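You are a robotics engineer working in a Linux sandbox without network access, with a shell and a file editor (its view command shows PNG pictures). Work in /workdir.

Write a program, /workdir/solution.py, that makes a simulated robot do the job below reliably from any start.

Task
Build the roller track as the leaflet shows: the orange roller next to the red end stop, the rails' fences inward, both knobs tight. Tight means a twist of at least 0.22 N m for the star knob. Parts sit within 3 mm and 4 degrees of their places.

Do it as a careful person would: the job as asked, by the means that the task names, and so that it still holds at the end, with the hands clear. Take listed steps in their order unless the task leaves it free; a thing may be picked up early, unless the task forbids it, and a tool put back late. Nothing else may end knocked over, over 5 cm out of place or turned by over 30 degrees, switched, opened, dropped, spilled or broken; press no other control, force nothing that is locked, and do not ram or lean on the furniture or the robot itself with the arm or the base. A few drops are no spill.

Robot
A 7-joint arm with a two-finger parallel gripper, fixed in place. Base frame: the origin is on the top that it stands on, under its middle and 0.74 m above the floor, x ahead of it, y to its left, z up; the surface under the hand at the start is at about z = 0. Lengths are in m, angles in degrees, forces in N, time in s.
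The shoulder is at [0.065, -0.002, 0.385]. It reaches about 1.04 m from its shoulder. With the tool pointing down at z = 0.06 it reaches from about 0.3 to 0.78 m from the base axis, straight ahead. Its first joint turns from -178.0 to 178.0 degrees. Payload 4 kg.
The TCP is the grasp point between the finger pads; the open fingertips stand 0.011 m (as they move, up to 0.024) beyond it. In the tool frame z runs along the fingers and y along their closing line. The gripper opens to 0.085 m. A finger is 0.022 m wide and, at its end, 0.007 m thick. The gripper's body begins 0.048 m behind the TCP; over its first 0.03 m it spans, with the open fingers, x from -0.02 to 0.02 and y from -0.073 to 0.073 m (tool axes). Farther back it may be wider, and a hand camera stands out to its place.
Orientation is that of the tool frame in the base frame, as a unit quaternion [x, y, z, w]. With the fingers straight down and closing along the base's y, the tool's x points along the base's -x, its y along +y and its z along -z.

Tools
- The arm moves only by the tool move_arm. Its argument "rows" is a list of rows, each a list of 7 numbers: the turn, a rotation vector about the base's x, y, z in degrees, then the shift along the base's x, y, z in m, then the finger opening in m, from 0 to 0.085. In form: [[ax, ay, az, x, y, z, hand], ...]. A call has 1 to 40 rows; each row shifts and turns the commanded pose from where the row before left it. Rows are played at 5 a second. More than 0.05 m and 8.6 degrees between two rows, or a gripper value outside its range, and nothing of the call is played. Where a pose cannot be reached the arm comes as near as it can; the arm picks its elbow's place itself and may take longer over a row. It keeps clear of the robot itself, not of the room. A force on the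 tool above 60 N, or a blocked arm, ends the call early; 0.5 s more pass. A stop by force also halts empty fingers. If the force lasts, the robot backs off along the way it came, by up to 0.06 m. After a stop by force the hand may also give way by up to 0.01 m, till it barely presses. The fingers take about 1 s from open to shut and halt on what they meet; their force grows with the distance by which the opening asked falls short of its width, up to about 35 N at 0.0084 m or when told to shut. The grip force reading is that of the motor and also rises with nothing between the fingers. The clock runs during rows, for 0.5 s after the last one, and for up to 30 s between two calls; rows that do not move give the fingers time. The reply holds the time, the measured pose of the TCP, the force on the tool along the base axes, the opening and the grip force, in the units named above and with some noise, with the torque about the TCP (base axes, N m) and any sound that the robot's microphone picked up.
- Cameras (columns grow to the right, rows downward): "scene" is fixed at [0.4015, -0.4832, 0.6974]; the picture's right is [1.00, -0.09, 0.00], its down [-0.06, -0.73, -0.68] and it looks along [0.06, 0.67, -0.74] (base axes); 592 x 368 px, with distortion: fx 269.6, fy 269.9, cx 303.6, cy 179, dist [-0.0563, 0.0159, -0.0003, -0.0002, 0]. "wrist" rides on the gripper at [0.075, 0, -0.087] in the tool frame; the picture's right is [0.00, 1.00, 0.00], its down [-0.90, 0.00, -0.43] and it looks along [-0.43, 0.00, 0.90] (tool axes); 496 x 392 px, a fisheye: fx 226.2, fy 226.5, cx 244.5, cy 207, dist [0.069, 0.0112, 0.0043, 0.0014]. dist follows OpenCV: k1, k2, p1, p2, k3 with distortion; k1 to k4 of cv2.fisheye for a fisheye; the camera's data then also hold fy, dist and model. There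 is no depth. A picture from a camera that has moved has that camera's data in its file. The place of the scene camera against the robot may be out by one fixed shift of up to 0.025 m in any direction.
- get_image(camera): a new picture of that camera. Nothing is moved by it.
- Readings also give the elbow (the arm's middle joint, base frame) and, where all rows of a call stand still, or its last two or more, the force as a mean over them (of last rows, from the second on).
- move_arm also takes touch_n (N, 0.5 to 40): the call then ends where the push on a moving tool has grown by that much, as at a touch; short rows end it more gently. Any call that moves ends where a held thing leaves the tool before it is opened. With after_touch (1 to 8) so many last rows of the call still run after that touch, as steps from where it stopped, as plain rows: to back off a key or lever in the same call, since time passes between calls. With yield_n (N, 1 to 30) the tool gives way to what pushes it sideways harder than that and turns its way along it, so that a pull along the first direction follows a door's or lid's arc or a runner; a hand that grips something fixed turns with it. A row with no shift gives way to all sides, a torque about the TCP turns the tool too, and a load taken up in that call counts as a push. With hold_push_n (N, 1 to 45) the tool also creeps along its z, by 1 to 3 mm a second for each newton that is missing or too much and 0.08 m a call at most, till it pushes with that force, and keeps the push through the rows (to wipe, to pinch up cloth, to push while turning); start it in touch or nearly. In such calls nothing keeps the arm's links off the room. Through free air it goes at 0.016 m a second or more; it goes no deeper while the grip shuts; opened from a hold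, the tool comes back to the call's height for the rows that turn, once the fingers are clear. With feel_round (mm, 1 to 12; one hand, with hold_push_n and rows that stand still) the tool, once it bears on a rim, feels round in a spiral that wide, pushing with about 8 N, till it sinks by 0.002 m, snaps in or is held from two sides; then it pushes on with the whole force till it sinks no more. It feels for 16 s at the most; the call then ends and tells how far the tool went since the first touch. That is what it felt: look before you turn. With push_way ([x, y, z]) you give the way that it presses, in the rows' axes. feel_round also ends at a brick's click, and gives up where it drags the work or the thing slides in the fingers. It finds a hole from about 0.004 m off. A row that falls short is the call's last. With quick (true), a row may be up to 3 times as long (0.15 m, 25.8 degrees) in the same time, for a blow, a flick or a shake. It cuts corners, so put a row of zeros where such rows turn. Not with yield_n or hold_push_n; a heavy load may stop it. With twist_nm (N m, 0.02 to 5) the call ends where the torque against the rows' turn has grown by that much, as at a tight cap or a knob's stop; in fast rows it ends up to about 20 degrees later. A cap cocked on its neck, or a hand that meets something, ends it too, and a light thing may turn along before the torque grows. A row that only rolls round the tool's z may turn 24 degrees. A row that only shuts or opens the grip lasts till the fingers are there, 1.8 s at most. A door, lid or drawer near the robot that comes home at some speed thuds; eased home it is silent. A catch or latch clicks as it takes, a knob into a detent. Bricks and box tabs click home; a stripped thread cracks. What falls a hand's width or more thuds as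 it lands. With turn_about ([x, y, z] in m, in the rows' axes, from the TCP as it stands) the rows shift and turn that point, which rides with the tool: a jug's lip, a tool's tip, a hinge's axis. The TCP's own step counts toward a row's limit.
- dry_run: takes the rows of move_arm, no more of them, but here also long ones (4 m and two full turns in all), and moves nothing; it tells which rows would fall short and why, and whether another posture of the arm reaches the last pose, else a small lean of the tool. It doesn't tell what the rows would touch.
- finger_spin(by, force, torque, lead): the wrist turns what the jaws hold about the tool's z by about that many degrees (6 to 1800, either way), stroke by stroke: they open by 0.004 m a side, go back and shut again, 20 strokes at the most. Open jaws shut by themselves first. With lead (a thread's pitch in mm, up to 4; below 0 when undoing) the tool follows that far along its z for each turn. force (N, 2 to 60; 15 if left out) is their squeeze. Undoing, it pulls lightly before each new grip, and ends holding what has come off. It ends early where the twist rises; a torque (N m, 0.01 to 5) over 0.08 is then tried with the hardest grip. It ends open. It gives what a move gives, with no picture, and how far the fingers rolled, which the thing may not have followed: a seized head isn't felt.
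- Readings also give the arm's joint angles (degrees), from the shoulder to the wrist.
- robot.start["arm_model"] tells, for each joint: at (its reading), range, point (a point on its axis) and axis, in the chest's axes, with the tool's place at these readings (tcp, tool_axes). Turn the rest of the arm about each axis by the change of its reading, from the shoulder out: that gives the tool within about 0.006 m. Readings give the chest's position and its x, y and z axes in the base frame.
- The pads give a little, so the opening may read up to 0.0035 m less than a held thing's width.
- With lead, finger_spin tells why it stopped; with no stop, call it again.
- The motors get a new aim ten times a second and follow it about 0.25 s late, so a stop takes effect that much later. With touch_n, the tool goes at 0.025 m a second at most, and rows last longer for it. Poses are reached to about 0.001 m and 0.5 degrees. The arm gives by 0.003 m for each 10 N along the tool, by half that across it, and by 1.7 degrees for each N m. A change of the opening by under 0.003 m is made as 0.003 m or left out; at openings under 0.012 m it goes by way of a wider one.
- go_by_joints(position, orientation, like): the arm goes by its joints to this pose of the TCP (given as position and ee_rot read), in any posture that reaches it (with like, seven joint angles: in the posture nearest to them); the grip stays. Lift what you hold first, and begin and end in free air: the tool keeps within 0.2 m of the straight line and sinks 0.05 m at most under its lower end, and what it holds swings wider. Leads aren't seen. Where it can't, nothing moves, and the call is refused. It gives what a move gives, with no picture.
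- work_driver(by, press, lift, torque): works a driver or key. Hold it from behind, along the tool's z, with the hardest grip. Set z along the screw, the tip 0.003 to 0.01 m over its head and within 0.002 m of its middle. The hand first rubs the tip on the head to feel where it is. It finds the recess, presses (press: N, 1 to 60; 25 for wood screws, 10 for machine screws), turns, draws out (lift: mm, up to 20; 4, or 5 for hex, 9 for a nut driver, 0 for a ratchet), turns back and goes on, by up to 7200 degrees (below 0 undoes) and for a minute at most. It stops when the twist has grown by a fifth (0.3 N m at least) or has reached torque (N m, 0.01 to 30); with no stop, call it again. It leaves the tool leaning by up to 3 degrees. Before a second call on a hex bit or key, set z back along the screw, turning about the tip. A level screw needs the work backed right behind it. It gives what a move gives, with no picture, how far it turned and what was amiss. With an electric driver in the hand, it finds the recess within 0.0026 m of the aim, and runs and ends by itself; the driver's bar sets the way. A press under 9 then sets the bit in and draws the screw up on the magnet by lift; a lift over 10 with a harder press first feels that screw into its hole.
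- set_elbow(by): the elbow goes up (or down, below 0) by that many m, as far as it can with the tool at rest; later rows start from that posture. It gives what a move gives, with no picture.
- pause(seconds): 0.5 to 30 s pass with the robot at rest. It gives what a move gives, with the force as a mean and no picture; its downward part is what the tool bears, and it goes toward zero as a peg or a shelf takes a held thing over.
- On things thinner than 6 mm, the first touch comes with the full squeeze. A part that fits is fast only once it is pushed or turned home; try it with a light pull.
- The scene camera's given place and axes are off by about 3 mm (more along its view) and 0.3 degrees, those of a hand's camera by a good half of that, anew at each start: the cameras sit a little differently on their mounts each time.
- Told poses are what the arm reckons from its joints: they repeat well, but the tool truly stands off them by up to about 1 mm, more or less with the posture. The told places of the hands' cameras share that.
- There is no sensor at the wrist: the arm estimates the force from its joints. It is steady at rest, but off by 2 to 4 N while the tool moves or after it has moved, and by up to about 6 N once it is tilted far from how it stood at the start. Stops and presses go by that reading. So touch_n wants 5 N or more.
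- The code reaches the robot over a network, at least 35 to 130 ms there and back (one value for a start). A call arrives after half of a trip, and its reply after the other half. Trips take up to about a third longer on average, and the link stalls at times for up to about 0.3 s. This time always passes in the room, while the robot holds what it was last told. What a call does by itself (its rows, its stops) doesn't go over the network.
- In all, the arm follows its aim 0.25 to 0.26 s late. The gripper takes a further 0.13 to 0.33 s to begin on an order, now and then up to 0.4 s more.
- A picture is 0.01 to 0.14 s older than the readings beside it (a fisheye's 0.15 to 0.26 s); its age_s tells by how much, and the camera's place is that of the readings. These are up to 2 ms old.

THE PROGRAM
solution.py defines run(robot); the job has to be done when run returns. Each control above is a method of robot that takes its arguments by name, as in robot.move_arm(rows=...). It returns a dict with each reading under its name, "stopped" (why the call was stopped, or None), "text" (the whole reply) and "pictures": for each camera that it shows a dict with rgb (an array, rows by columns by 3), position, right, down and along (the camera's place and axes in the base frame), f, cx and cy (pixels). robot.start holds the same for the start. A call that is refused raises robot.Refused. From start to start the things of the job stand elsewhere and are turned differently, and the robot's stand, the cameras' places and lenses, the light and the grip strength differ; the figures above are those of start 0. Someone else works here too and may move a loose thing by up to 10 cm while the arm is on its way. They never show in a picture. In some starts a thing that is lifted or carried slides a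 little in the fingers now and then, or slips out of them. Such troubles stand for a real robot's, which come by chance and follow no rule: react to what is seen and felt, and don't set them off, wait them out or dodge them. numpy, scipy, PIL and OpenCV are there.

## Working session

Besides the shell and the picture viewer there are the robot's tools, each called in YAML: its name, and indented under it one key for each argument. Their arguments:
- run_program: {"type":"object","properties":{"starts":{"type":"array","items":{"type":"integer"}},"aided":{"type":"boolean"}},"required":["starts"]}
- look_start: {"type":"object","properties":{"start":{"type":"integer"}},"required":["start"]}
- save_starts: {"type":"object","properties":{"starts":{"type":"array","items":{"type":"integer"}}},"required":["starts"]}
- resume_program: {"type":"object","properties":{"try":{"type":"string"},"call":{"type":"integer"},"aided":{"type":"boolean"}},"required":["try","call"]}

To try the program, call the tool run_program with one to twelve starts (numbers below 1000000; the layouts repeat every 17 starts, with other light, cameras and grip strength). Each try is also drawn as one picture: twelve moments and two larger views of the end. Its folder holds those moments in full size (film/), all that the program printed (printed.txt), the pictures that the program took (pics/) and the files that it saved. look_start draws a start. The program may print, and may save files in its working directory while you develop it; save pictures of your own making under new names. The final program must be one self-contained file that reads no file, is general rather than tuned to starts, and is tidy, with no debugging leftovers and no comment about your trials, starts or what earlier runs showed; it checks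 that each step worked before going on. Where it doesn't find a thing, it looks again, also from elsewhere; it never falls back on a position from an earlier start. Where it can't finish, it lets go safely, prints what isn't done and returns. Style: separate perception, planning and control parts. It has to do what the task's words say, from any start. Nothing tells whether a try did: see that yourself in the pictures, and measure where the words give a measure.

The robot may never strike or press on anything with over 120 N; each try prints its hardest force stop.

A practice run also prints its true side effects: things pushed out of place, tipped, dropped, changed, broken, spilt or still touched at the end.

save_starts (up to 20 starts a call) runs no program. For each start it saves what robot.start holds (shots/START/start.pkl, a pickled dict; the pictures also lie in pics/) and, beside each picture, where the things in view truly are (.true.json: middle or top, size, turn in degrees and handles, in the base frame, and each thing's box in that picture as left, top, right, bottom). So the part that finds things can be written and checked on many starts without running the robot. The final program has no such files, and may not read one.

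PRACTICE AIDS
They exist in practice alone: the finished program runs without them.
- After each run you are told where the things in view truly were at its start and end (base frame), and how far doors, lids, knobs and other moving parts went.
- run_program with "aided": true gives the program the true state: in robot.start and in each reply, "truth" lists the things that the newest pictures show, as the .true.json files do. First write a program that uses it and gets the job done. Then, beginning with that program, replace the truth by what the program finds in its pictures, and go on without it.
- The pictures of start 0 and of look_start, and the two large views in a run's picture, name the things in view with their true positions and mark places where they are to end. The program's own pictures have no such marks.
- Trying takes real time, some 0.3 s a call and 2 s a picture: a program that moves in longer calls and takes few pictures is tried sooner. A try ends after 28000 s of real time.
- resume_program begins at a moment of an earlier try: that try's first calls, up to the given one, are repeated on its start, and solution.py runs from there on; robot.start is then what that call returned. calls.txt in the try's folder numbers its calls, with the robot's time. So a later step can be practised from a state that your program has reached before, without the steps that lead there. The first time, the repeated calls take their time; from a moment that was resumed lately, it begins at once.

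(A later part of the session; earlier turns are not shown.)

```bash
cd /workdir && ls && wc -l src/*.py && cat src/1_models.py
```

```text
__pycache__
dev
m1.png
m2.png
m3.png
m4.png
pics
runs
shots
solution.py
src
start0
  404 src/1_models.py
  409 src/2_perception.py
  205 src/3_planning.py
  212 src/4_control.py
  251 src/5_job.py
 1481 total
"""Builds the roller track: rollers into the frame, rails onto their pins, knobs screwed tight.

Parts of this file: models, perception, planning, control, and the job that ties them together.
Lengths are in m and angles in degrees; a pose is a 4 x 4 matrix.
"""
import copy
import itertools
from collections import namedtuple
from functools import lru_cache

import cv2
import numpy as np
from scipy import ndimage
from scipy.spatial.transform import Rotation

# ======================================================================================
# Models: poses, solids, and the shapes of the parts and of the hand
# ======================================================================================

UP = np.array([0.0, 0.0, 1.0])


def pose(x=0.0, y=0.0, z=0.0, yaw=0.0, pitch=0.0, roll=0.0):
    """A pose that is turned by yaw about z, then by roll about its x, then by pitch about its y."""
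    result = np.eye(4)
    result[:3, :3] = Rotation.from_euler("ZXY", [yaw, roll, pitch], degrees=True).as_matrix()
    result[:3, 3] = x, y, z
    return result


def inverse(place):
    result = np.eye(4)
    result[:3, :3] = place[:3, :3].T
    result[:3, 3] = -place[:3, :3].T @ place[:3, 3]
    return result


def transform(place, points):
    return np.asarray(points) @ place[:3, :3].T + place[:3, 3]


def shifted(place, shift):
    result = place.copy()
    result[:3, 3] += shift
    return result


def nudged(place, step):
    """The pose after a shift and a turn (a rotation vector), both in its own axes."""
    change = np.eye(4)
    change[:3, :3] = Rotation.from_rotvec(step[3:], degrees=True).as_matrix()
    change[:3, 3] = step[:3]
    return place @ change


def offset(start, end):
    """The step for which nudged(start, step) is end."""
    change = inverse(start) @ end
    return np.r_[change[:3, 3], Rotation.from_matrix(change[:3, :3]).as_rotvec(degrees=True)]


def heading(place):
    return np.degrees(np.arctan2(place[1, 0], place[0, 0]))


def wrap(angle, period=360.0):
    return (angle + period / 2) % period - period / 2


def unit(vectors):
    return vectors / (np.linalg.norm(vectors, axis=-1, keepdims=True) + 1e-12)


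def spread(half, spacing):
    """The middles of the even steps, none longer than spacing, from -half to half."""
    count = max(1, int(np.ceil(2 * half / spacing - 0.05)))
    return (2 * np.arange(count) + 1 - count) * half / count


def beyond(excesses):
    """The distance from a solid (below 0: inside), given how far points are past its faces in each direction."""
    return np.sqrt(sum(np.maximum(excess, 0) ** 2 for excess in excesses)) + np.minimum(np.max(excesses, axis=0), 0)


class Box:
    """A block. traced tells which of its edges perception follows: "all", "top" or None."""

    def __init__(self, x, y, z, material, side=None, traced=None, place=None):
        low, high = np.sort([x, y, z], axis=1).T
        self.half = (high - low) / 2
        self.place = (np.eye(4) if place is None else place) @ pose(*(low + high) / 2)
        self.material, self.side, self.traced = material, side or material, traced

    def hit(self, eye, rays):
        """How far each ray goes till it enters (inf: it misses), and whether it enters by the top."""
        rays = np.where(np.abs(rays) < 1e-9, 1e-9, rays)
        near = (-np.sign(rays) * self.half - eye) / rays
        far = (np.sign(rays) * self.half - eye) / rays
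        enter = near.max(axis=1)
        depth = np.where((enter <= far.min(axis=1)) & (enter > 0), enter, np.inf)
        return depth, (near[:, 2] == enter) & (rays[:, 2] < 0)

    def distance(self, points):
        return beyond([np.abs(points[:, axis]) - self.half[axis] for axis in range(3)])

    def edges(self, eye, spacing):
        """Points on the traced edges, and the edges' directions there."""
        points, directions = [], []
        for axis, first, second in itertools.product(range(3), (-1, 1), (-1, 1)):
            corner = np.insert([first, second], axis, 0) * self.half
            if self.traced == "all" or corner[2] > 0:
                direction = np.eye(3)[axis]
                points.append(corner + np.outer(spread(self.half[axis], spacing), direction))
                directions.append(np.tile(direction, (len(points[-1]), 1)))
        return np.vstack(points), np.vstack(directions)

    def shell(self, spacing):
        """Points all over the surface."""
        grid = np.meshgrid(*[np.linspace(-h, h, int(np.ceil(2 * h / spacing)) + 1) for h in self.half])
        points = np.stack(grid, axis=-1).reshape(-1, 3)
        return points[(np.abs(points) > self.half - 1e-9).any(axis=1)]


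class Rod:
    """A cylinder along the z of its place."""

    def __init__(self, radius, z, material, traced=None, place=None):
        self.radius, self.half = radius, abs(z[1] - z[0]) / 2
        self.place = (np.eye(4) if place is None else place) @ pose(z=(z[0] + z[1]) / 2)
        self.material, self.side, self.traced = material, material, traced

    def rim(self, angles):
        return self.radius * np.stack([np.cos(angles), np.sin(angles), 0 * angles], axis=-1)

    def crossing(self, eye, rays):
        """Where each ray enters and leaves the cylinder, and whether it enters by an end."""
        along = np.where(np.abs(rays[:, 2]) < 1e-9, 1e-9, rays[:, 2])
        near, far = (-np.sign(along) * self.half - eye[2]) / along, (np.sign(along) * self.half - eye[2]) / along
        square = (rays[:, :2] ** 2).sum(axis=1) + 1e-12
        middle = -(rays[:, :2] @ eye[:2]) / square
        chord = middle ** 2 - (eye[:2] @ eye[:2] - self.radius ** 2) / square
        root = np.sqrt(np.maximum(chord, 0))
        enter, leave = np.maximum(near, middle - root), np.minimum(far, middle + root)
        return np.where((chord > 0) & (enter <= leave) & (enter > 0), enter, np.inf), leave, near == enter

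    def hit(self, eye, rays):
        enter, _, by_end = self.crossing(eye, rays)
        return enter, by_end

    def distance(self, points):
        return beyond([np.hypot(points[:, 0], points[:, 1]) - self.radius, np.abs(points[:, 2]) - self.half])

    def grazed(self, eye):
        """The angles round the rim at which sight lines graze the mantle."""
        away = np.hypot(eye[0], eye[1])
        if away <= self.radius:
            return np.zeros(0)
        return np.arctan2(eye[1], eye[0]) + np.array([-1, 1]) * np.arccos(self.radius / away)

    def edges(self, eye, spacing):
        count = max(12, int(4 * np.pi * self.radius / spacing))
        angles = np.linspace(0, 2 * np.pi, count, endpoint=False)
        rim, tangent = self.rim(angles), unit(self.rim(angles + 1e-3) - self.rim(angles - 1e-3))
        points, directions = [rim + self.half * UP], [tangent]
        if self.traced == "all":
            lines = (self.rim(self.grazed(eye))[:, None] + np.outer(spread(self.half, spacing), UP)).reshape(-1, 3)
            points += [rim - self.half * UP, lines]
            directions += [tangent, np.tile(UP, (len(lines), 1))]
        return np.vstack(points), np.vstack(directions)

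    def shell(self, spacing):
        angles = np.linspace(0, 2 * np.pi, max(12, int(2 * np.pi * self.radius / spacing)), endpoint=False)
        levels = np.linspace(-self.half, self.half, int(np.ceil(2 * self.half / spacing)) + 1)
        return (self.rim(angles)[:, None] + np.outer(levels, UP)).reshape(-1, 3)


class Hole(Rod):
    """A hole through a plate: it shows where a sight line passes both of its ends."""

    def hit(self, eye, rays):
        enter, leave, by_end = self.crossing(eye, rays)
        return np.where(by_end & (np.abs(eye[2] + leave * rays[:, 2]) > self.half - 1e-6), enter, np.inf), by_end

    def edges(self, eye, spacing):
        points, directions = super().edges(eye, spacing)
        to_near_end = (np.sign(eye[2]) * self.half - points[:, 2]) / (eye[2] - points[:, 2])
        return points + (eye - points) * to_near_end[:, None], directions


class Star(Rod):
    """The knob's head: a prism with six lobes, one of them along x."""

    def reach(self, angles):
        return self.radius - KNOB_NOTCH * (0.5 - 0.5 * np.cos(6 * angles)) ** 0.75

    def rim(self, angles):
        return self.reach(angles)[..., None] * np.stack([np.cos(angles), np.sin(angles), 0 * angles], axis=-1)

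    def hit(self, eye, rays):
        enter, leave, by_end = self.crossing(eye, rays)
        near = np.isfinite(enter)
        depths = enter[near, None] + (leave - enter)[near, None] * np.linspace(0, 1, 16)
        x, y = (eye[i] + depths * rays[near, i, None] for i in (0, 1))
        enter[near] = np.where(np.hypot(x, y) <= self.reach(np.arctan2(y, x)), depths, np.inf).min(axis=1)
        return enter, by_end

    def grazed(self, eye):
        angles = np.radians(np.arange(360.0))
        rim = self.rim(angles)
        facing = np.cross(self.rim(angles + 1e-3) - rim, eye - rim)[:, 2] > 0
        return angles[facing != np.roll(facing, 1)]


class Body:
    """A rigid thing: its kind, its solids and its pose in the base frame."""

    def __init__(self, kind, solids, spacing=0.004):
        self.kind, self.solids, self.spacing, self.pose = kind, solids, spacing, np.eye(4)
        points = self.shell(0.1)
        self.bounds = Box(*zip(points.min(axis=0) - 0.002, points.max(axis=0) + 0.002), None)

    def at(self, place):
        moved = copy.copy(self)
        moved.pose = place
        return moved

    @property
    def position(self):
        return self.pose[:3, 3]

    def distance(self, points):
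        """How far each point is from the body (below 0: inside); farther points get a lower bound."""
        local = transform(inverse(self.pose), points)
        result = self.bounds.distance(local - self.bounds.place[:3, 3])
        near = result < 0.035
        if near.any():
            local = local[near]
            result[near] = np.min([solid.distance(transform(inverse(solid.place), local)) for solid in self.solids], axis=0)
        return result

    def edges(self, eye):
        """Points on the traced edges as seen from eye, and the edges' directions, in the body's frame."""
        points, directions = [], []
        for solid in self.solids:
            if solid.traced:
                on_edge, along = solid.edges(transform(inverse(self.pose @ solid.place), eye), self.spacing)
                points.append(transform(solid.place, on_edge))
                directions.append(along @ solid.place[:3, :3].T)
        return np.vstack(points), np.vstack(directions)

    def shell(self, spacing):
        """Points all over the surface, in the body's frame."""
        return np.vstack([transform(solid.place, solid.shell(spacing)) for solid in self.solids])


def joined(body, part, places):
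    """The body with that part fixed to it at each of the places."""
    solids = list(body.solids)
    for place, solid in itertools.product(places, part.solids):
        solids.append(copy.copy(solid))
        solids[-1].place = place @ solid.place
    return Body(body.kind, solids, body.spacing)


# The frame's origin is on the bench under its middle; its x points to the red end stop.
BEAM_TOP = 0.046
SLOTS = (-0.120, -0.064, -0.008, 0.048, 0.104)
AXLE_HEIGHT = 0.038
STUD_LINE = 0.102
STUD_TOP = 0.0625
PIN_SPAN = 0.110

# A roller's origin is its middle, and its x is its axis.
ROLLER_RADIUS = 0.015
RACK_TOP = 0.004

# A rail's origin is on its underside at the middle hole; its x runs along it, and its fence is on the -y side.
RAIL_PLATE = 0.003
FENCE_LINE = -0.021
FENCE_TOP = 0.025

# A knob's origin is in the middle of its underside.
KNOB_TOP = 0.038
KNOB_NOTCH = 0.004
KNOB_WIDTH = 0.0325
THREAD_PITCH = 0.00125
THREAD_LENGTH = 0.0075


def make_frame():
    solids = [Box((0.147, 0.150), (-0.079, 0.079), (0.016, 0.0783), "red", traced="all"),
              Box((0.137, 0.150), (-0.079, 0.079), (0.016, 0.020), "red")]
    borders = [-0.1487] + [slot + sign * 0.0064 for slot in SLOTS for sign in (-1, 1)] + [0.1487]
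    for sign in (-1, 1):
        strip = (sign * 0.080, sign * 0.093)
        solids += [Box((-0.150, 0.150), (sign * 0.094, sign * 0.118), (0, BEAM_TOP), "bright", "wood", "top"),
                   Box((sign * 0.1104, sign * 0.1395), (-0.093, 0.093), (0, 0.016), "bright", "wood", "top"),
                   Box((borders[0], borders[-1]), strip, (0.018, 0.034), "black"),
                   Rod(0.004, (BEAM_TOP, STUD_TOP), "steel", place=pose(y=sign * STUD_LINE))]
        solids += [Box(borders[i:i + 2], strip, (0.034, 0.0468), "dark", "black", "top") for i in range(0, 12, 2)]
        solids += [Rod(0.0025, (BEAM_TOP, 0.053), "steel", place=pose(x, sign * STUD_LINE)) for x in (-PIN_SPAN, PIN_SPAN)]
    return Body("frame", solids, 0.005)


def make_roller(material):
    along = pose(pitch=90)
    solids = [Rod(ROLLER_RADIUS, (-0.075, 0.075), material, "all", along)]
    for sign in (-1, 1):
        solids += [Rod(0.0146, (sign * 0.075, sign * 0.0779), "dark", "all", along),
                   Rod(0.004, (sign * 0.0779, sign * 0.091), "steel", "all", along)]
    return Body(material + " roller", solids)


def make_rack():
    """The piece of the dark rack under and beside one roller, in that roller's frame."""
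    return Body("rack", [Box((-0.057, 0.057), (-0.07, 0.07), (-ROLLER_RADIUS - RACK_TOP, -ROLLER_RADIUS), "unknown")])


def make_rail():
    solids = [Box((-0.14, 0.14), (-0.0225, 0.015), (0, RAIL_PLATE), "yellow", traced="all"),
              Box((-0.14, 0.14), (-0.0225, -0.0196), (0, FENCE_TOP), "yellow", traced="all")]
    solids += [Hole(radius, (-1e-5, RAIL_PLATE + 1e-5), "hole", "all", pose(x))
               for x, radius in ((-PIN_SPAN, 0.003), (0, 0.0045), (PIN_SPAN, 0.003))]
    return Body("rail", solids)


def make_knob():
    return Body("knob", [Star(0.0187, (0.0258, KNOB_TOP), "dark", "all"),
                         Rod(0.0088, (0.002, 0.0258), "dark", "all"),
                         Rod(0.012, (0, 0.002), "steel")], 0.003)


def make_leaflet():
    """Its origin is under the middle of the board's lower edge, and the board leans back toward x."""
    board = Box((0, 0.004), (-0.21, 0.21), (0, 0.297), "bright", traced="all", place=pose(z=0.007, pitch=30))
    return Body("leaflet", [board, Box((0.02, 0.19), (-0.2, 0.2), (0, 0.005), "wood")], 0.01)


def make_stand():
    """The robot's own stand and lowest links."""
    return Body("stand", [Box((-0.09, 0.12), (-0.13, 0.215), (0.067, 0.1), "dark"),
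                          Rod(0.1, (0, 0.067), "dark"),
                          Rod(0.05, (0.1, 0.44), "bright", place=pose(0.06)),
                          Rod(0.03, (0.1, 1.0), "dark", place=pose(-0.06, 0.17))])


WIDE_OPEN = 0.085


def fingertip(opening):
    """How far the fingertips stand beyond the TCP; they swing on links 0.0575 long."""
    return np.sqrt(0.0575 ** 2 - (opening / 2 - 0.0057) ** 2) - 0.033


def link(start, end, half_width, half_thickness):
    """A bar of the hand between two points given as (y, z) in the tool frame."""
    dy, dz = np.subtract(end, start)
    return Box((-half_width, half_width), (-half_thickness, half_thickness),
               (-0.7 * half_thickness, np.hypot(dy, dz) + 0.7 * half_thickness), "unknown",
               place=pose(0, *start, roll=np.degrees(np.arctan2(-dy, dz))))


@lru_cache(maxsize=64)
def make_hand(opening):
    """The gripper with its cameras and the wrist, in the tool frame."""
    pad, tip = opening / 2, fingertip(opening)
    solids = [Box((-0.02, 0.02), (-0.038, 0.038), (-0.078, -0.052), "unknown"),
              Rod(0.038, (-0.15, -0.075), "unknown"),
              Rod(0.045, (-0.33, -0.15), "unknown"),
              Box((-0.015, 0.015), (-0.015, 0.015), (-0.032, -0.001), "unknown", place=pose(0.075, 0, -0.087, pitch=-25.5)),
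              Box((0.03, 0.085), (-0.047, 0.047), (-0.19, -0.13), "unknown"),
              Box((-0.058, -0.035), (-0.022, 0.022), (-0.135, -0.085), "unknown")]
    for sign in (-1, 1):
        knuckle, elbow = (sign * (pad + 0.0075), tip - 0.0445), (sign * (pad + 0.0255), tip - 0.051)
        solids += [Box((-0.011, 0.011), (sign * pad, sign * (pad + 0.007)), (tip - 0.0375, tip), "unknown"),
                   link((sign * (pad + 0.007), tip - 0.019), (sign * (pad + 0.013), tip - 0.044), 0.008, 0.005),
                   link(knuckle, elbow, 0.008, 0.0065),
                   link(knuckle, (sign * 0.0132, -0.0775), 0.0195, 0.006),
                   link(elbow, (sign * (0.055 + 0.17 * pad), -0.065 - 0.5 * pad), 0.0135, 0.006)]
    return Body("hand", solids)


class Pad(Box):
    """A finger's pad. Only its edges at the tip and its inner rear edge stand out against the bench."""

    def edges(self, eye, spacing):
        points, directions = super().edges(eye, spacing)
        inner = points[:, 1] * self.place[1, 3] < 0
        rear = inner & (points[:, 0] < 0) & (directions[:, 2] > 0)
        square = (np.abs(points[:, 0]) < self.half[0] - 0.003) | (points[:, 2] < self.half[2] - 0.003) | (directions[:, 1] > 0)
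        keep = ((points[:, 2] == self.half[2]) | rear) & square
        return points[keep], directions[keep]


def make_fingers(opening):
    """The two finger pads alone, for finding where the hand camera truly sits."""
    pad, tip = opening / 2, fingertip(opening) - 0.0007
    return Body("fingers", [Pad((-0.0101, 0.0093), (sign * pad, sign * (pad + 0.007)), (tip - 0.0375, tip), "dark", traced="all")
                            for sign in (-1, 1)], 0.001)


FRAME, RAIL, KNOB, LEAFLET, STAND = make_frame(), make_rail(), make_knob(), make_leaflet(), make_stand()
STEEL_ROLLER, ORANGE_ROLLER, RACK = make_roller("steel"), make_roller("orange"), make_rack()
```

```bash
cd /workdir && cat src/2_perception.py
```

```text
# ======================================================================================
# Perception: pictures, fitting a model's edges to them, and searching the bench
# ======================================================================================

WOOD = np.array([0.86, 0.78, 0.66])

# Three cues, each a mix of red, green and blue: lightness, warmth and redness. Bare wood has neither of the last two.
LIGHT, WARM, RED = range(3)
CUE_MIX = np.array([[0.3, 0.5, 0.2], [0.5, 0.5, -1.24], [1.0, -1.1, 0.0]])

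# The materials by rank, each with its rough colour and the cue that tells it from those further down.
MATERIALS = {
    "unknown": ((0.15, 0.15, 0.15), LIGHT),
    "yellow": ((0.85, 0.72, 0.24), WARM),
    "red": ((0.62, 0.17, 0.15), RED),
    "orange": ((0.88, 0.52, 0.22), WARM),
    "black": ((0.17, 0.17, 0.17), LIGHT),
    "dark": ((0.32, 0.32, 0.32), LIGHT),
    "steel": ((0.58, 0.57, 0.56), LIGHT),
    "hole": ((0.45, 0.40, 0.34), LIGHT),
    "bright": ((0.85, 0.85, 0.85), WARM),
    "wood": (WOOD, LIGHT),
}
RANK = {name: rank for rank, name in enumerate(MATERIALS)}
MATERIAL_CUE = np.array([cue for _, cue in MATERIALS.values()])
MATERIAL_LEVELS = np.array([colour for colour, _ in MATERIALS.values()]) @ CUE_MIX.T

Fit = namedtuple("Fit", "body support seen")
Mount = namedtuple("Mount", "told error")  # the camera's told pose in the tool frame, and how far off that it truly is


def cast(bodies, eye, rays):
    """The depth and the material that each ray meets first; wood where it meets no body."""
    depth, material = np.full(len(rays), np.inf), np.full(len(rays), RANK["wood"])
    for body in bodies:
        to_middle = transform(body.pose, body.bounds.place[:3, 3]) - eye
        near = np.flatnonzero(to_middle @ to_middle - (rays @ to_middle) ** 2 < body.bounds.half @ body.bounds.half)
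        for solid in body.solids if len(near) else ():
            place = body.pose @ solid.place
            enter, by_top = solid.hit(transform(inverse(place), eye), rays[near] @ place[:3, :3])
            nearer = enter < depth[near]
            depth[near[nearer]] = enter[nearer]
            material[near[nearer]] = np.where(by_top[nearer], RANK[solid.material], RANK[solid.side])
    return depth, material


def camera_pose(picture):
    """The camera's pose as it is told: x to the picture's right, y down it, z along the view."""
    result = pose(*picture["position"])
    result[:3, :3] = Rotation.from_matrix([picture["right"], picture["down"], picture["along"]]).as_matrix().T
    return result


class View:
    """A picture of the hand's fisheye camera, with its colours balanced on the bench's wood."""

    FIELD = 1.12  # radians from the axis, up to which the picture is used

    def __init__(self, picture, opening, mount):
        told = camera_pose(picture)
        self.tool, self.opening = told @ inverse(mount.told), opening
        self.eye, self.axes = told[:3, 3] + self.tool[:3, :3] @ mount.error, told[:3, :3].T
        self.focal = np.array([picture["f"], picture.get("fy", picture["f"])])
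        self.centre = np.array([picture["cx"], picture["cy"]])
        self.lens = np.r_[np.asarray(picture["dist"])[3::-1], 1.0]
        self.size = np.array(picture["rgb"].shape[1::-1])
        self.hand = make_hand(round(opening, 3)).at(self.tool)
        self.colours = self.balance(picture["rgb"].astype(np.float32))
        self.cues = (self.colours @ CUE_MIX.T).astype(np.float32)

    @staticmethod
    def balance(rgb):
        pixels = rgb[::3, ::3].reshape(-1, 3)
        saturation = 1 - pixels[:, 2] / (pixels[:, 0] + 1)
        woody = pixels[(saturation > 0.1) & (saturation < 0.42) & (pixels[:, 1] > 90) & (pixels[:, 0] >= pixels[:, 1])]
        return rgb * (WOOD / np.median(woody, axis=0) if len(woody) > 200 else 1 / 255)

    def project(self, points):
        """The pixels of points in the base frame, and whether each is inside the picture."""
        local = (points - self.eye) @ self.axes.T
        angle = np.arctan2(np.hypot(local[..., 0], local[..., 1]), local[..., 2])
        pixels = self.centre + self.focal * unit(local[..., :2]) * (angle * np.polyval(self.lens, angle ** 2))[..., None]
        return pixels, (angle < self.FIELD) & ((pixels > 3) & (pixels < self.size - 4)).all(axis=-1)

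    def rays(self, pixels):
        flat = (pixels - self.centre) / self.focal
        angle = bent = np.linalg.norm(flat, axis=-1, keepdims=True)
        for _ in range(12):
            angle = bent / np.polyval(self.lens, angle ** 2)
        return np.concatenate([unit(flat) * np.sin(angle), np.cos(angle)], axis=-1) @ self.axes

    def sample(self, image, pixels):
        x, y = pixels[..., 0].astype(np.float32), pixels[..., 1].astype(np.float32)
        return cv2.remap(image, x, y, cv2.INTER_LINEAR, borderMode=cv2.BORDER_REPLICATE)


class Probes:
    """Short lines across a body's visible edges in one view, and how much the picture steps along each."""

    STEP = 0.5

    def __init__(self, view, body, others, reach):
        local, directions = body.edges(view.eye)
        points, directions = transform(body.pose, local), directions @ body.pose[:3, :3].T
        pixels, inside = view.project(points)
        along = view.project(points + 1e-4 * directions)[0] - pixels
        across = unit(along[:, ::-1] * [1, -1])
        distance = np.linalg.norm(points - view.eye, axis=1)
        inside &= np.linalg.norm(along, axis=1) > 0.25e-4 * view.focal[0] / distance

        bodies = [body] + list(others) + ([] if body.kind == "fingers" else [view.hand])
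        flanks = [pixels + side * across for side in (0.9, -0.9, 3.5, -3.5)]
        depth, material = (found.reshape(4, -1) for found in cast(bodies, view.eye, view.rays(np.vstack(flanks))))
        cue = MATERIAL_CUE[material[:2].min(axis=0)]
        contrast = MATERIAL_LEVELS[material[0], cue] - MATERIAL_LEVELS[material[1], cue]
        exposed = cast(bodies, view.eye, unit(points - view.eye))[0] > distance - 0.0006
        keep = inside & exposed & (np.abs(contrast) > 0.1) & (material != RANK["unknown"]).all(axis=0)

        self.index, self.local, self.pixels, self.across = np.flatnonzero(keep), local[keep], pixels[keep], across[keep]
        self.shifts = np.arange(-reach, reach + 0.1, self.STEP)
        self.steps = self.read(view, cue[keep], contrast[keep])
        self.levers = np.stack([((view.project(transform(nudged(body.pose, step), self.local))[0] - self.pixels)
                                 * self.across).sum(axis=1) / step.sum()
                                for step in np.diag([1e-5] * 3 + [1e-3] * 3)], axis=1)

    def read(self, view, cue, contrast):
        """The step in each probe's cue over two pixels, as a share of the contrast that is expected there."""
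        if not len(cue):
            return np.zeros((0, len(self.shifts)))
        shifts = np.arange(self.shifts[0] - 1, self.shifts[-1] + 1.1, self.STEP)
        line = self.pixels[:, None] + shifts[:, None] * self.across[:, None]
        beside = 0.8 * self.across[:, None, ::-1] * [1, -1]
        levels = sum(view.sample(view.cues, line + side * beside) for side in (-1, 0, 1))[np.arange(len(cue)), :, cue] / 3
        return (levels[:, 4:] - levels[:, :-4]) / contrast[:, None]

    def peaks(self):
        """How far along each probe its edge lies, and whether there is one."""
        steps = self.steps
        crest = (steps[:, 1:-1] >= steps[:, :-2]) & (steps[:, 1:-1] > steps[:, 2:])
        merit = crest * steps[:, 1:-1] * (1 - 0.6 * (self.shifts[1:-1] / self.shifts[-1]) ** 2)
        best, rows = merit.argmax(axis=1) + 1, np.arange(len(steps))
        before, top, after = (steps[rows, best + i] for i in (-1, 0, 1))
        between = 0.5 * (before - after) / np.minimum(before - 2 * top + after, -1e-6)
        return self.shifts[best] + self.STEP * np.clip(between, -0.5, 0.5), crest[rows, best - 1] & (top > 0.18)


def coarse_step(probes, slack):
    """Tries steps on a grid over the three freest ways to move, and returns the one that lays most edges right."""
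    levers, steps = np.vstack([p.levers for p in probes]), np.vstack([p.steps for p in probes])
    some = slice(None, None, 1 + len(levers) // 300)
    levers, steps = levers[some], np.pad(np.clip(steps[some], 0, 0.5), ((0, 0), (1, 1)))
    steps = ndimage.maximum_filter1d(steps, 3, axis=1)
    reach = probes[0].shifts[-1]
    pixels_per_unit = np.percentile(np.abs(levers), 90, axis=0) + 1e-9
    spans = np.minimum(2.5 * slack * pixels_per_unit, reach)
    free = np.argsort(-spans)[:3]
    ranges = [np.linspace(-span, span, 2 * int(span / 1.2) + 1) / scale if way in free and span > 1.2 else [0.0]
              for way, (span, scale) in enumerate(zip(spans, pixels_per_unit))]
    trials = np.stack(np.meshgrid(*ranges), axis=-1).reshape(-1, 6)
    columns = np.clip(np.rint((trials @ levers.T + reach) / Probes.STEP) + 1, 0, steps.shape[1] - 1).astype(int)
    merit = steps[np.arange(len(levers)), columns].mean(axis=1) - 0.002 * ((trials / slack) ** 2).sum(axis=1)
    return trials[merit.argmax()]


def fit(body, views, others, slack, reach=10):
    """Moves the body, within about slack of its pose, till its edges lie on those in the views.

    slack holds three shifts and three turns in the body's axes; reach is how many pixels off it may be.
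    The result's support is the share of the edges in sight that were found, and seen is their number.
    """
    slack, guess = np.asarray(slack, float), body.pose
    support, seen = 0.0, 0
    for stage, stage_reach in enumerate((reach, 3.0, 2.0, 2.0)):
        probes = [Probes(view, body, others, stage_reach) for view in views]
        levers = np.vstack([p.levers for p in probes])
        seen = len(levers)
        if seen < 12:
            return Fit(body, 0.0, seen)
        if stage == 0:
            body = body.at(nudged(body.pose, coarse_step(probes, slack)))
            continue
        misses, found = (np.concatenate(column) for column in zip(*[p.peaks() for p in probes]))
        step, drift = np.zeros(6), offset(guess, body.pose)
        for _ in range(6):
            weights = found / (1 + ((misses - levers @ step) / (0.25 * stage_reach)) ** 2)
            normal = (levers.T * weights) @ levers + np.diag(slack ** -2.0)
            step = np.linalg.solve(normal, (levers.T * weights) @ misses - drift / slack ** 2)
        body = body.at(nudged(body.pose, step))
        support = np.mean(found & (np.abs(misses - levers @ step) < 0.8))
    return Fit(body, support, seen)


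def calibrate(shots):
    """Finds the hand camera's mount from (picture, told tool pose) pairs that show the open fingers."""
    mounts = [inverse(tool) @ camera_pose(picture) for picture, tool in shots]
    told = nudged(mounts[0], np.mean([offset(mounts[0], mount) for mount in mounts], axis=0))
    errors = []
    for picture, _ in shots:
        view = View(picture, WIDE_OPEN, Mount(told, np.zeros(3)))
        found = fit(make_fingers(WIDE_OPEN).at(view.tool), [view], [], [0.002] * 3 + [0.01] * 3, reach=12)
        if found.support > 0.75:
            errors.append(offset(found.body.pose, view.tool)[:3])
    return Mount(told, np.median(errors, axis=0) if errors else np.zeros(3))


def ramp(values, start, end):
    return np.clip((values - start) / (end - start), 0, 1)


def tones(view):
    """For each pixel, how well it passes for each of the tones that the patterns are made of."""
    red, green, blue = np.moveaxis(cv2.GaussianBlur(view.colours, (0, 0), 0.6) + 0.02, -1, 0)
    light = view.cues[..., LIGHT]
    grey = ramp(red / blue, 1.19, 1.10)
    yellow = ramp(blue / green, 0.70, 0.60) * ramp(red / green, 1.52, 1.40)
    orange = ramp(blue / green, 0.80, 0.68) * ramp(red / green, 1.22, 1.32) * ramp(red / green, 2.4, 2.1)
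    crimson = ramp(red / green, 1.6, 1.9) * ramp(blue / green, 0.60, 0.72)
    plain = 1 - np.maximum.reduce([yellow, orange, crimson])
    dark = ramp(light, 0.58, 0.45) * plain
    bare = (1 - grey) * plain * (1 - dark)
    return {"dark": dark, "pale": 1 - dark, "metal": grey * ramp(light, 0.35, 0.55), "yellow": yellow, "orange": orange,
            "red": cv2.dilate(crimson, np.ones((3, 3))), "bare": bare, "covered": 1 - bare,
            "dull": plain, "paper": grey * ramp(light, 0.55, 0.7), "ground": np.maximum(bare, ramp(light, 0.62, 0.42))}


def spots(xs, ys):
    return np.array(list(itertools.product(xs, ys)))


def ring(radius, count):
    angles = np.linspace(0, 2 * np.pi, count, endpoint=False)
    return radius * np.stack([np.cos(angles), np.sin(angles)], axis=1)


# How each thing looks from above: groups of points, each with its tone and its height. The search starts from every
# place that has the first group's tone. Then come the turn after which the look repeats, and the least score.
Pattern = namedtuple("Pattern", "groups period least")


def roller_pattern(tone):
    return Pattern([(tone, 0.025, spots([-0.05, 0.0, 0.05], [0.0])),
                    ("bare", 0.02, spots([-0.092, 0.092], [-0.013, 0.013])),
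                    (tone, 0.025, spots(spread(0.075, 0.015), [-0.005, 0.005])),
                    ("ground", 0.02, spots(spread(0.075, 0.025), [-0.021, 0.021]))], 180, 0.45)


PATTERNS = {
    "frame": Pattern([("red", 0.05, spots([0.148], spread(0.075, 0.03))),
                      ("dark", BEAM_TOP, spots(spread(0.14, 0.03), [-0.085, 0.085])),
                      ("pale", BEAM_TOP, spots(spread(0.14, 0.03), [-0.102, 0.102])),
                      ("pale", BEAM_TOP, spots([-0.162, 0.162], [-0.087, 0.087]))], 360, 0.25),
    "leaflet": Pattern([("covered", 0.007, spots([0.006], [-0.2, 0.0, 0.2])),
                        ("bare", 0.007, spots([-0.007], [-0.19, -0.1, 0.0, 0.1, 0.19])),
                        ("bare", 0.007, spots([0.002], [-0.226, 0.226])),
                        ("covered", 0.007, spots([0.006, 0.02], spread(0.2, 0.04))),
                        ("paper", 0.007, spots([0.01], spread(0.2, 0.04)))], 360, 0.25),
    "steel roller": roller_pattern("metal"),
    "orange roller": roller_pattern("orange"),
    "rail": Pattern([("yellow", 0.008, spots([-0.125, 0.0, 0.125], [0.0])),
                     ("yellow", 0.008, spots(spread(0.135, 0.03), [-0.012, 0.012])),
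                     ("dull", 0.008, spots([-0.155, 0.155], [-0.01, 0.01]))], 180, 0.6),
    "knob": Pattern([("dark", 0.032, ring(0.006, 3)), ("pale", 0.032, ring(0.028, 12)), ("dark", 0.032, ring(0.012, 8)),
                     ("pale", 0.032, ring(0.036, 12))], 1, 0.45),
}


class Mosaic:
    """The bench from above, pieced together from the nearest of some views."""

    CELL = 0.0025

    def __init__(self, views):
        self.views, self.levels = views, {}
        eyes = np.array([view.eye for view in views])
        margin = 1.2 * eyes[:, 2].max()
        self.corner = eyes[:, :2].min(axis=0) - margin
        self.shape = np.ceil((eyes[:, :2].max(axis=0) + margin - self.corner) / self.CELL).astype(int)
        self.tones = [tones(view) for view in views]
        self.hidden = [self.hidden_pixels(view) for view in views]

    @staticmethod
    def hidden_pixels(view):
        width, height = view.size
        pixels = np.stack(np.meshgrid(np.arange(1.5, width, 4), np.arange(1.5, height, 4)), axis=-1)
        depth = cast([view.hand, STAND], view.eye, view.rays(pixels.reshape(-1, 2)))[0]
        coarse = cv2.dilate(np.isfinite(depth).reshape(pixels.shape[:2]).astype(np.uint8), np.ones((3, 3)))
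        return cv2.resize(coarse, (int(width), int(height)), interpolation=cv2.INTER_NEAREST)

    def level(self, height):
        """For each cell at that height, the view that shows it best (-1: none) and its pixel there."""
        if height not in self.levels:
            cells = np.stack(np.indices(self.shape), axis=-1) * self.CELL + self.corner
            points = np.dstack([cells, np.full(self.shape, height)])
            source, pixels, nearest = np.full(self.shape, -1), np.zeros_like(cells), np.full(self.shape, np.inf)
            for index, view in enumerate(self.views):
                found, inside = view.project(points)
                distance = np.linalg.norm(points - view.eye, axis=-1)
                better = inside & (view.sample(self.hidden[index], found) == 0) & (distance < np.minimum(nearest, 2 * view.eye[2]))
                source[better], pixels[better], nearest[better] = index, found[better], distance[better]
            self.levels[height] = source, pixels
        return self.levels[height]

    def layer(self, tone, height):
        """That tone's map at that height; nan where no view shows the place."""
        source, pixels = self.level(height)
        layer = np.full(self.shape, np.nan, np.float32)
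        for index, view in enumerate(self.views):
            layer[source == index] = view.sample(self.tones[index][tone], pixels)[source == index]
        layer[[0, -1]] = layer[:, [0, -1]] = np.nan
        return layer

    def in_the_open(self, cells, height, bodies):
        """Those of the cells that the bodies neither fill nor hide."""
        points = np.c_[cells * self.CELL + self.corner, np.full(len(cells), height)]
        source, free = self.level(height)[0][tuple(cells.T)], np.ones(len(cells), bool)
        for index, view in enumerate(self.views):
            sight = points[source == index] - view.eye
            free[source == index] = cast(bodies, view.eye, unit(sight))[0] > np.linalg.norm(sight, axis=1) + 0.012
        return cells[free]

    def matches(self, pattern, count, others):
        """The poses on the bench at which the pattern fits best, the best first."""
        layers = [self.layer(tone, height) for tone, height, _ in pattern.groups]
        seeds = self.in_the_open(2 * np.argwhere(layers[0][::2, ::2] > 0.5), pattern.groups[0][1], others)
        anchor = pattern.groups[0][2].mean(axis=0)
        found = []
        for yaw in np.arange(0, pattern.period, 2.0):
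            turn = pose(yaw=yaw)[:2, :2]
            cells, score = seeds, np.ones(len(seeds))
            for layer, (_, _, points) in zip(layers, pattern.groups):
                where = np.clip(cells[:, None] + np.rint((points - anchor) @ turn.T / self.CELL).astype(int), 0, self.shape - 1)
                score = score * np.nan_to_num(layer[where[..., 0], where[..., 1]], nan=0.7).mean(axis=1)
                cells, score = cells[score > pattern.least], score[score > pattern.least]
            found.append(np.c_[cells * self.CELL + self.corner - turn @ anchor, np.full(len(cells), yaw), score])
        found, best = np.vstack(found), []
        while len(found) and len(best) < count:
            x, y, yaw, _ = found[found[:, 3].argmax()]
            best.append(pose(x, y, 0, yaw))
            found = found[np.hypot(found[:, 0] - x, found[:, 1] - y) > 0.025]
        return best


MODELS = {body.kind: body for body in (FRAME, LEAFLET, ORANGE_ROLLER, RAIL, KNOB, STEEL_ROLLER)}

# For each kind: the ways in which it may lie on a pose that its pattern gave, how unsure a rough pose of it is,
# how far it may have slid in the fingers, and the least support with which it counts as seen.
Looks = namedtuple("Looks", "lies rough slid least")
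ROLLER_LOOKS = Looks([pose(z=0.018)], [0.005, 0.005, 0.002, 0.01, 0.3, 3], [0.005, 0.0004, 0.003, 0.01, 3, 0.4], 0.5)
LOOKS = {
    "frame": Looks([pose()], [0.006, 0.006, 0.001, 0.1, 0.1, 2], None, 0.55),
    "leaflet": Looks([pose()], [0.005, 0.008, 0.001, 0.1, 0.1, 1.5], None, 0.6),
    "steel roller": ROLLER_LOOKS,
    "orange roller": ROLLER_LOOKS,
    "rail": Looks([pose(yaw=yaw) @ pose(y=0.004) for yaw in (0, 180)], [0.006, 0.006, 0.0007, 0.1, 0.1, 2],
                  [0.005, 0.0004, 0.003, 0.5, 3, 0.4], 0.65),
    "knob": Looks([pose(yaw=yaw) for yaw in (0, 20, 40)], [0.004, 0.004, 0.0007, 0.1, 0.1, 8],
                  [0.002, 0.0004, 0.002, 0.5, 2, 1], 0.65),
}


def overlap(body, others):
    points = transform(body.pose, body.shell(0.01))
    return any(other.distance(points).min() < -0.004 or other.kind == body.kind
               and np.linalg.norm(other.position - body.position) < 0.02 for other in others)


def share_in_sight(view, body, others):
    points = transform(body.pose, body.shell(0.04))[::3]
    sight = points - view.eye
    free = cast([view.hand] + list(others), view.eye, unit(sight))[0] > np.linalg.norm(sight, axis=1)
    return np.mean(view.project(points)[1] & free)


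def clearest(views, body, others):
    return max(views, key=lambda view: share_in_sight(view, body, others) ** 2 / np.linalg.norm(body.position - view.eye))


def refit(body, view, others, reach=10):
    """Fits a body that is roughly known, and that rests on something, to one view."""
    rack = [RACK.at(body.pose)] if "roller" in body.kind and body.position[2] < 0.025 else []
    return fit(body, [view], list(others) + rack, LOOKS[body.kind].rough, reach)


def fit_held(part, view, others):
    """Fits a part in the fingers. It is taken to have slid only where that lays clearly more of its edges right."""
    slack = np.array(LOOKS[part.kind].slid)
    firm = fit(part, [view], others, np.minimum(slack, [0.001, 0.0004, 0.0006, 0.4, 0.3, 0.4]), reach=4)
    slid = fit(part, [view], others, slack, reach=16)
    return slid if slid.support > firm.support + 0.06 else firm


def search(mosaic, kind, count, others):
    """Up to count things of that kind that the mosaic's views show, apart from the other bodies."""
    sure, doubtful = [], []
    for place in mosaic.matches(PATTERNS[kind], count + 8, others):
        known, guesses = list(others) + sure, [MODELS[kind].at(place @ lie) for lie in LOOKS[kind].lies]
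        if len(sure) < count and not overlap(guesses[0], known):
            view = clearest(mosaic.views, guesses[0], known)
            best = max((refit(guess, view, known) for guess in guesses), key=lambda result: result.support)
            if best.support > 0.85 and not overlap(best.body, known):
                sure.append(best.body)
            elif best.support > LOOKS[kind].least:
                doubtful.append(best)
    for result in sorted(doubtful, key=lambda result: -result.support):
        if len(sure) < count and not overlap(result.body, list(others) + sure):
            sure.append(result.body)
    return sure
```

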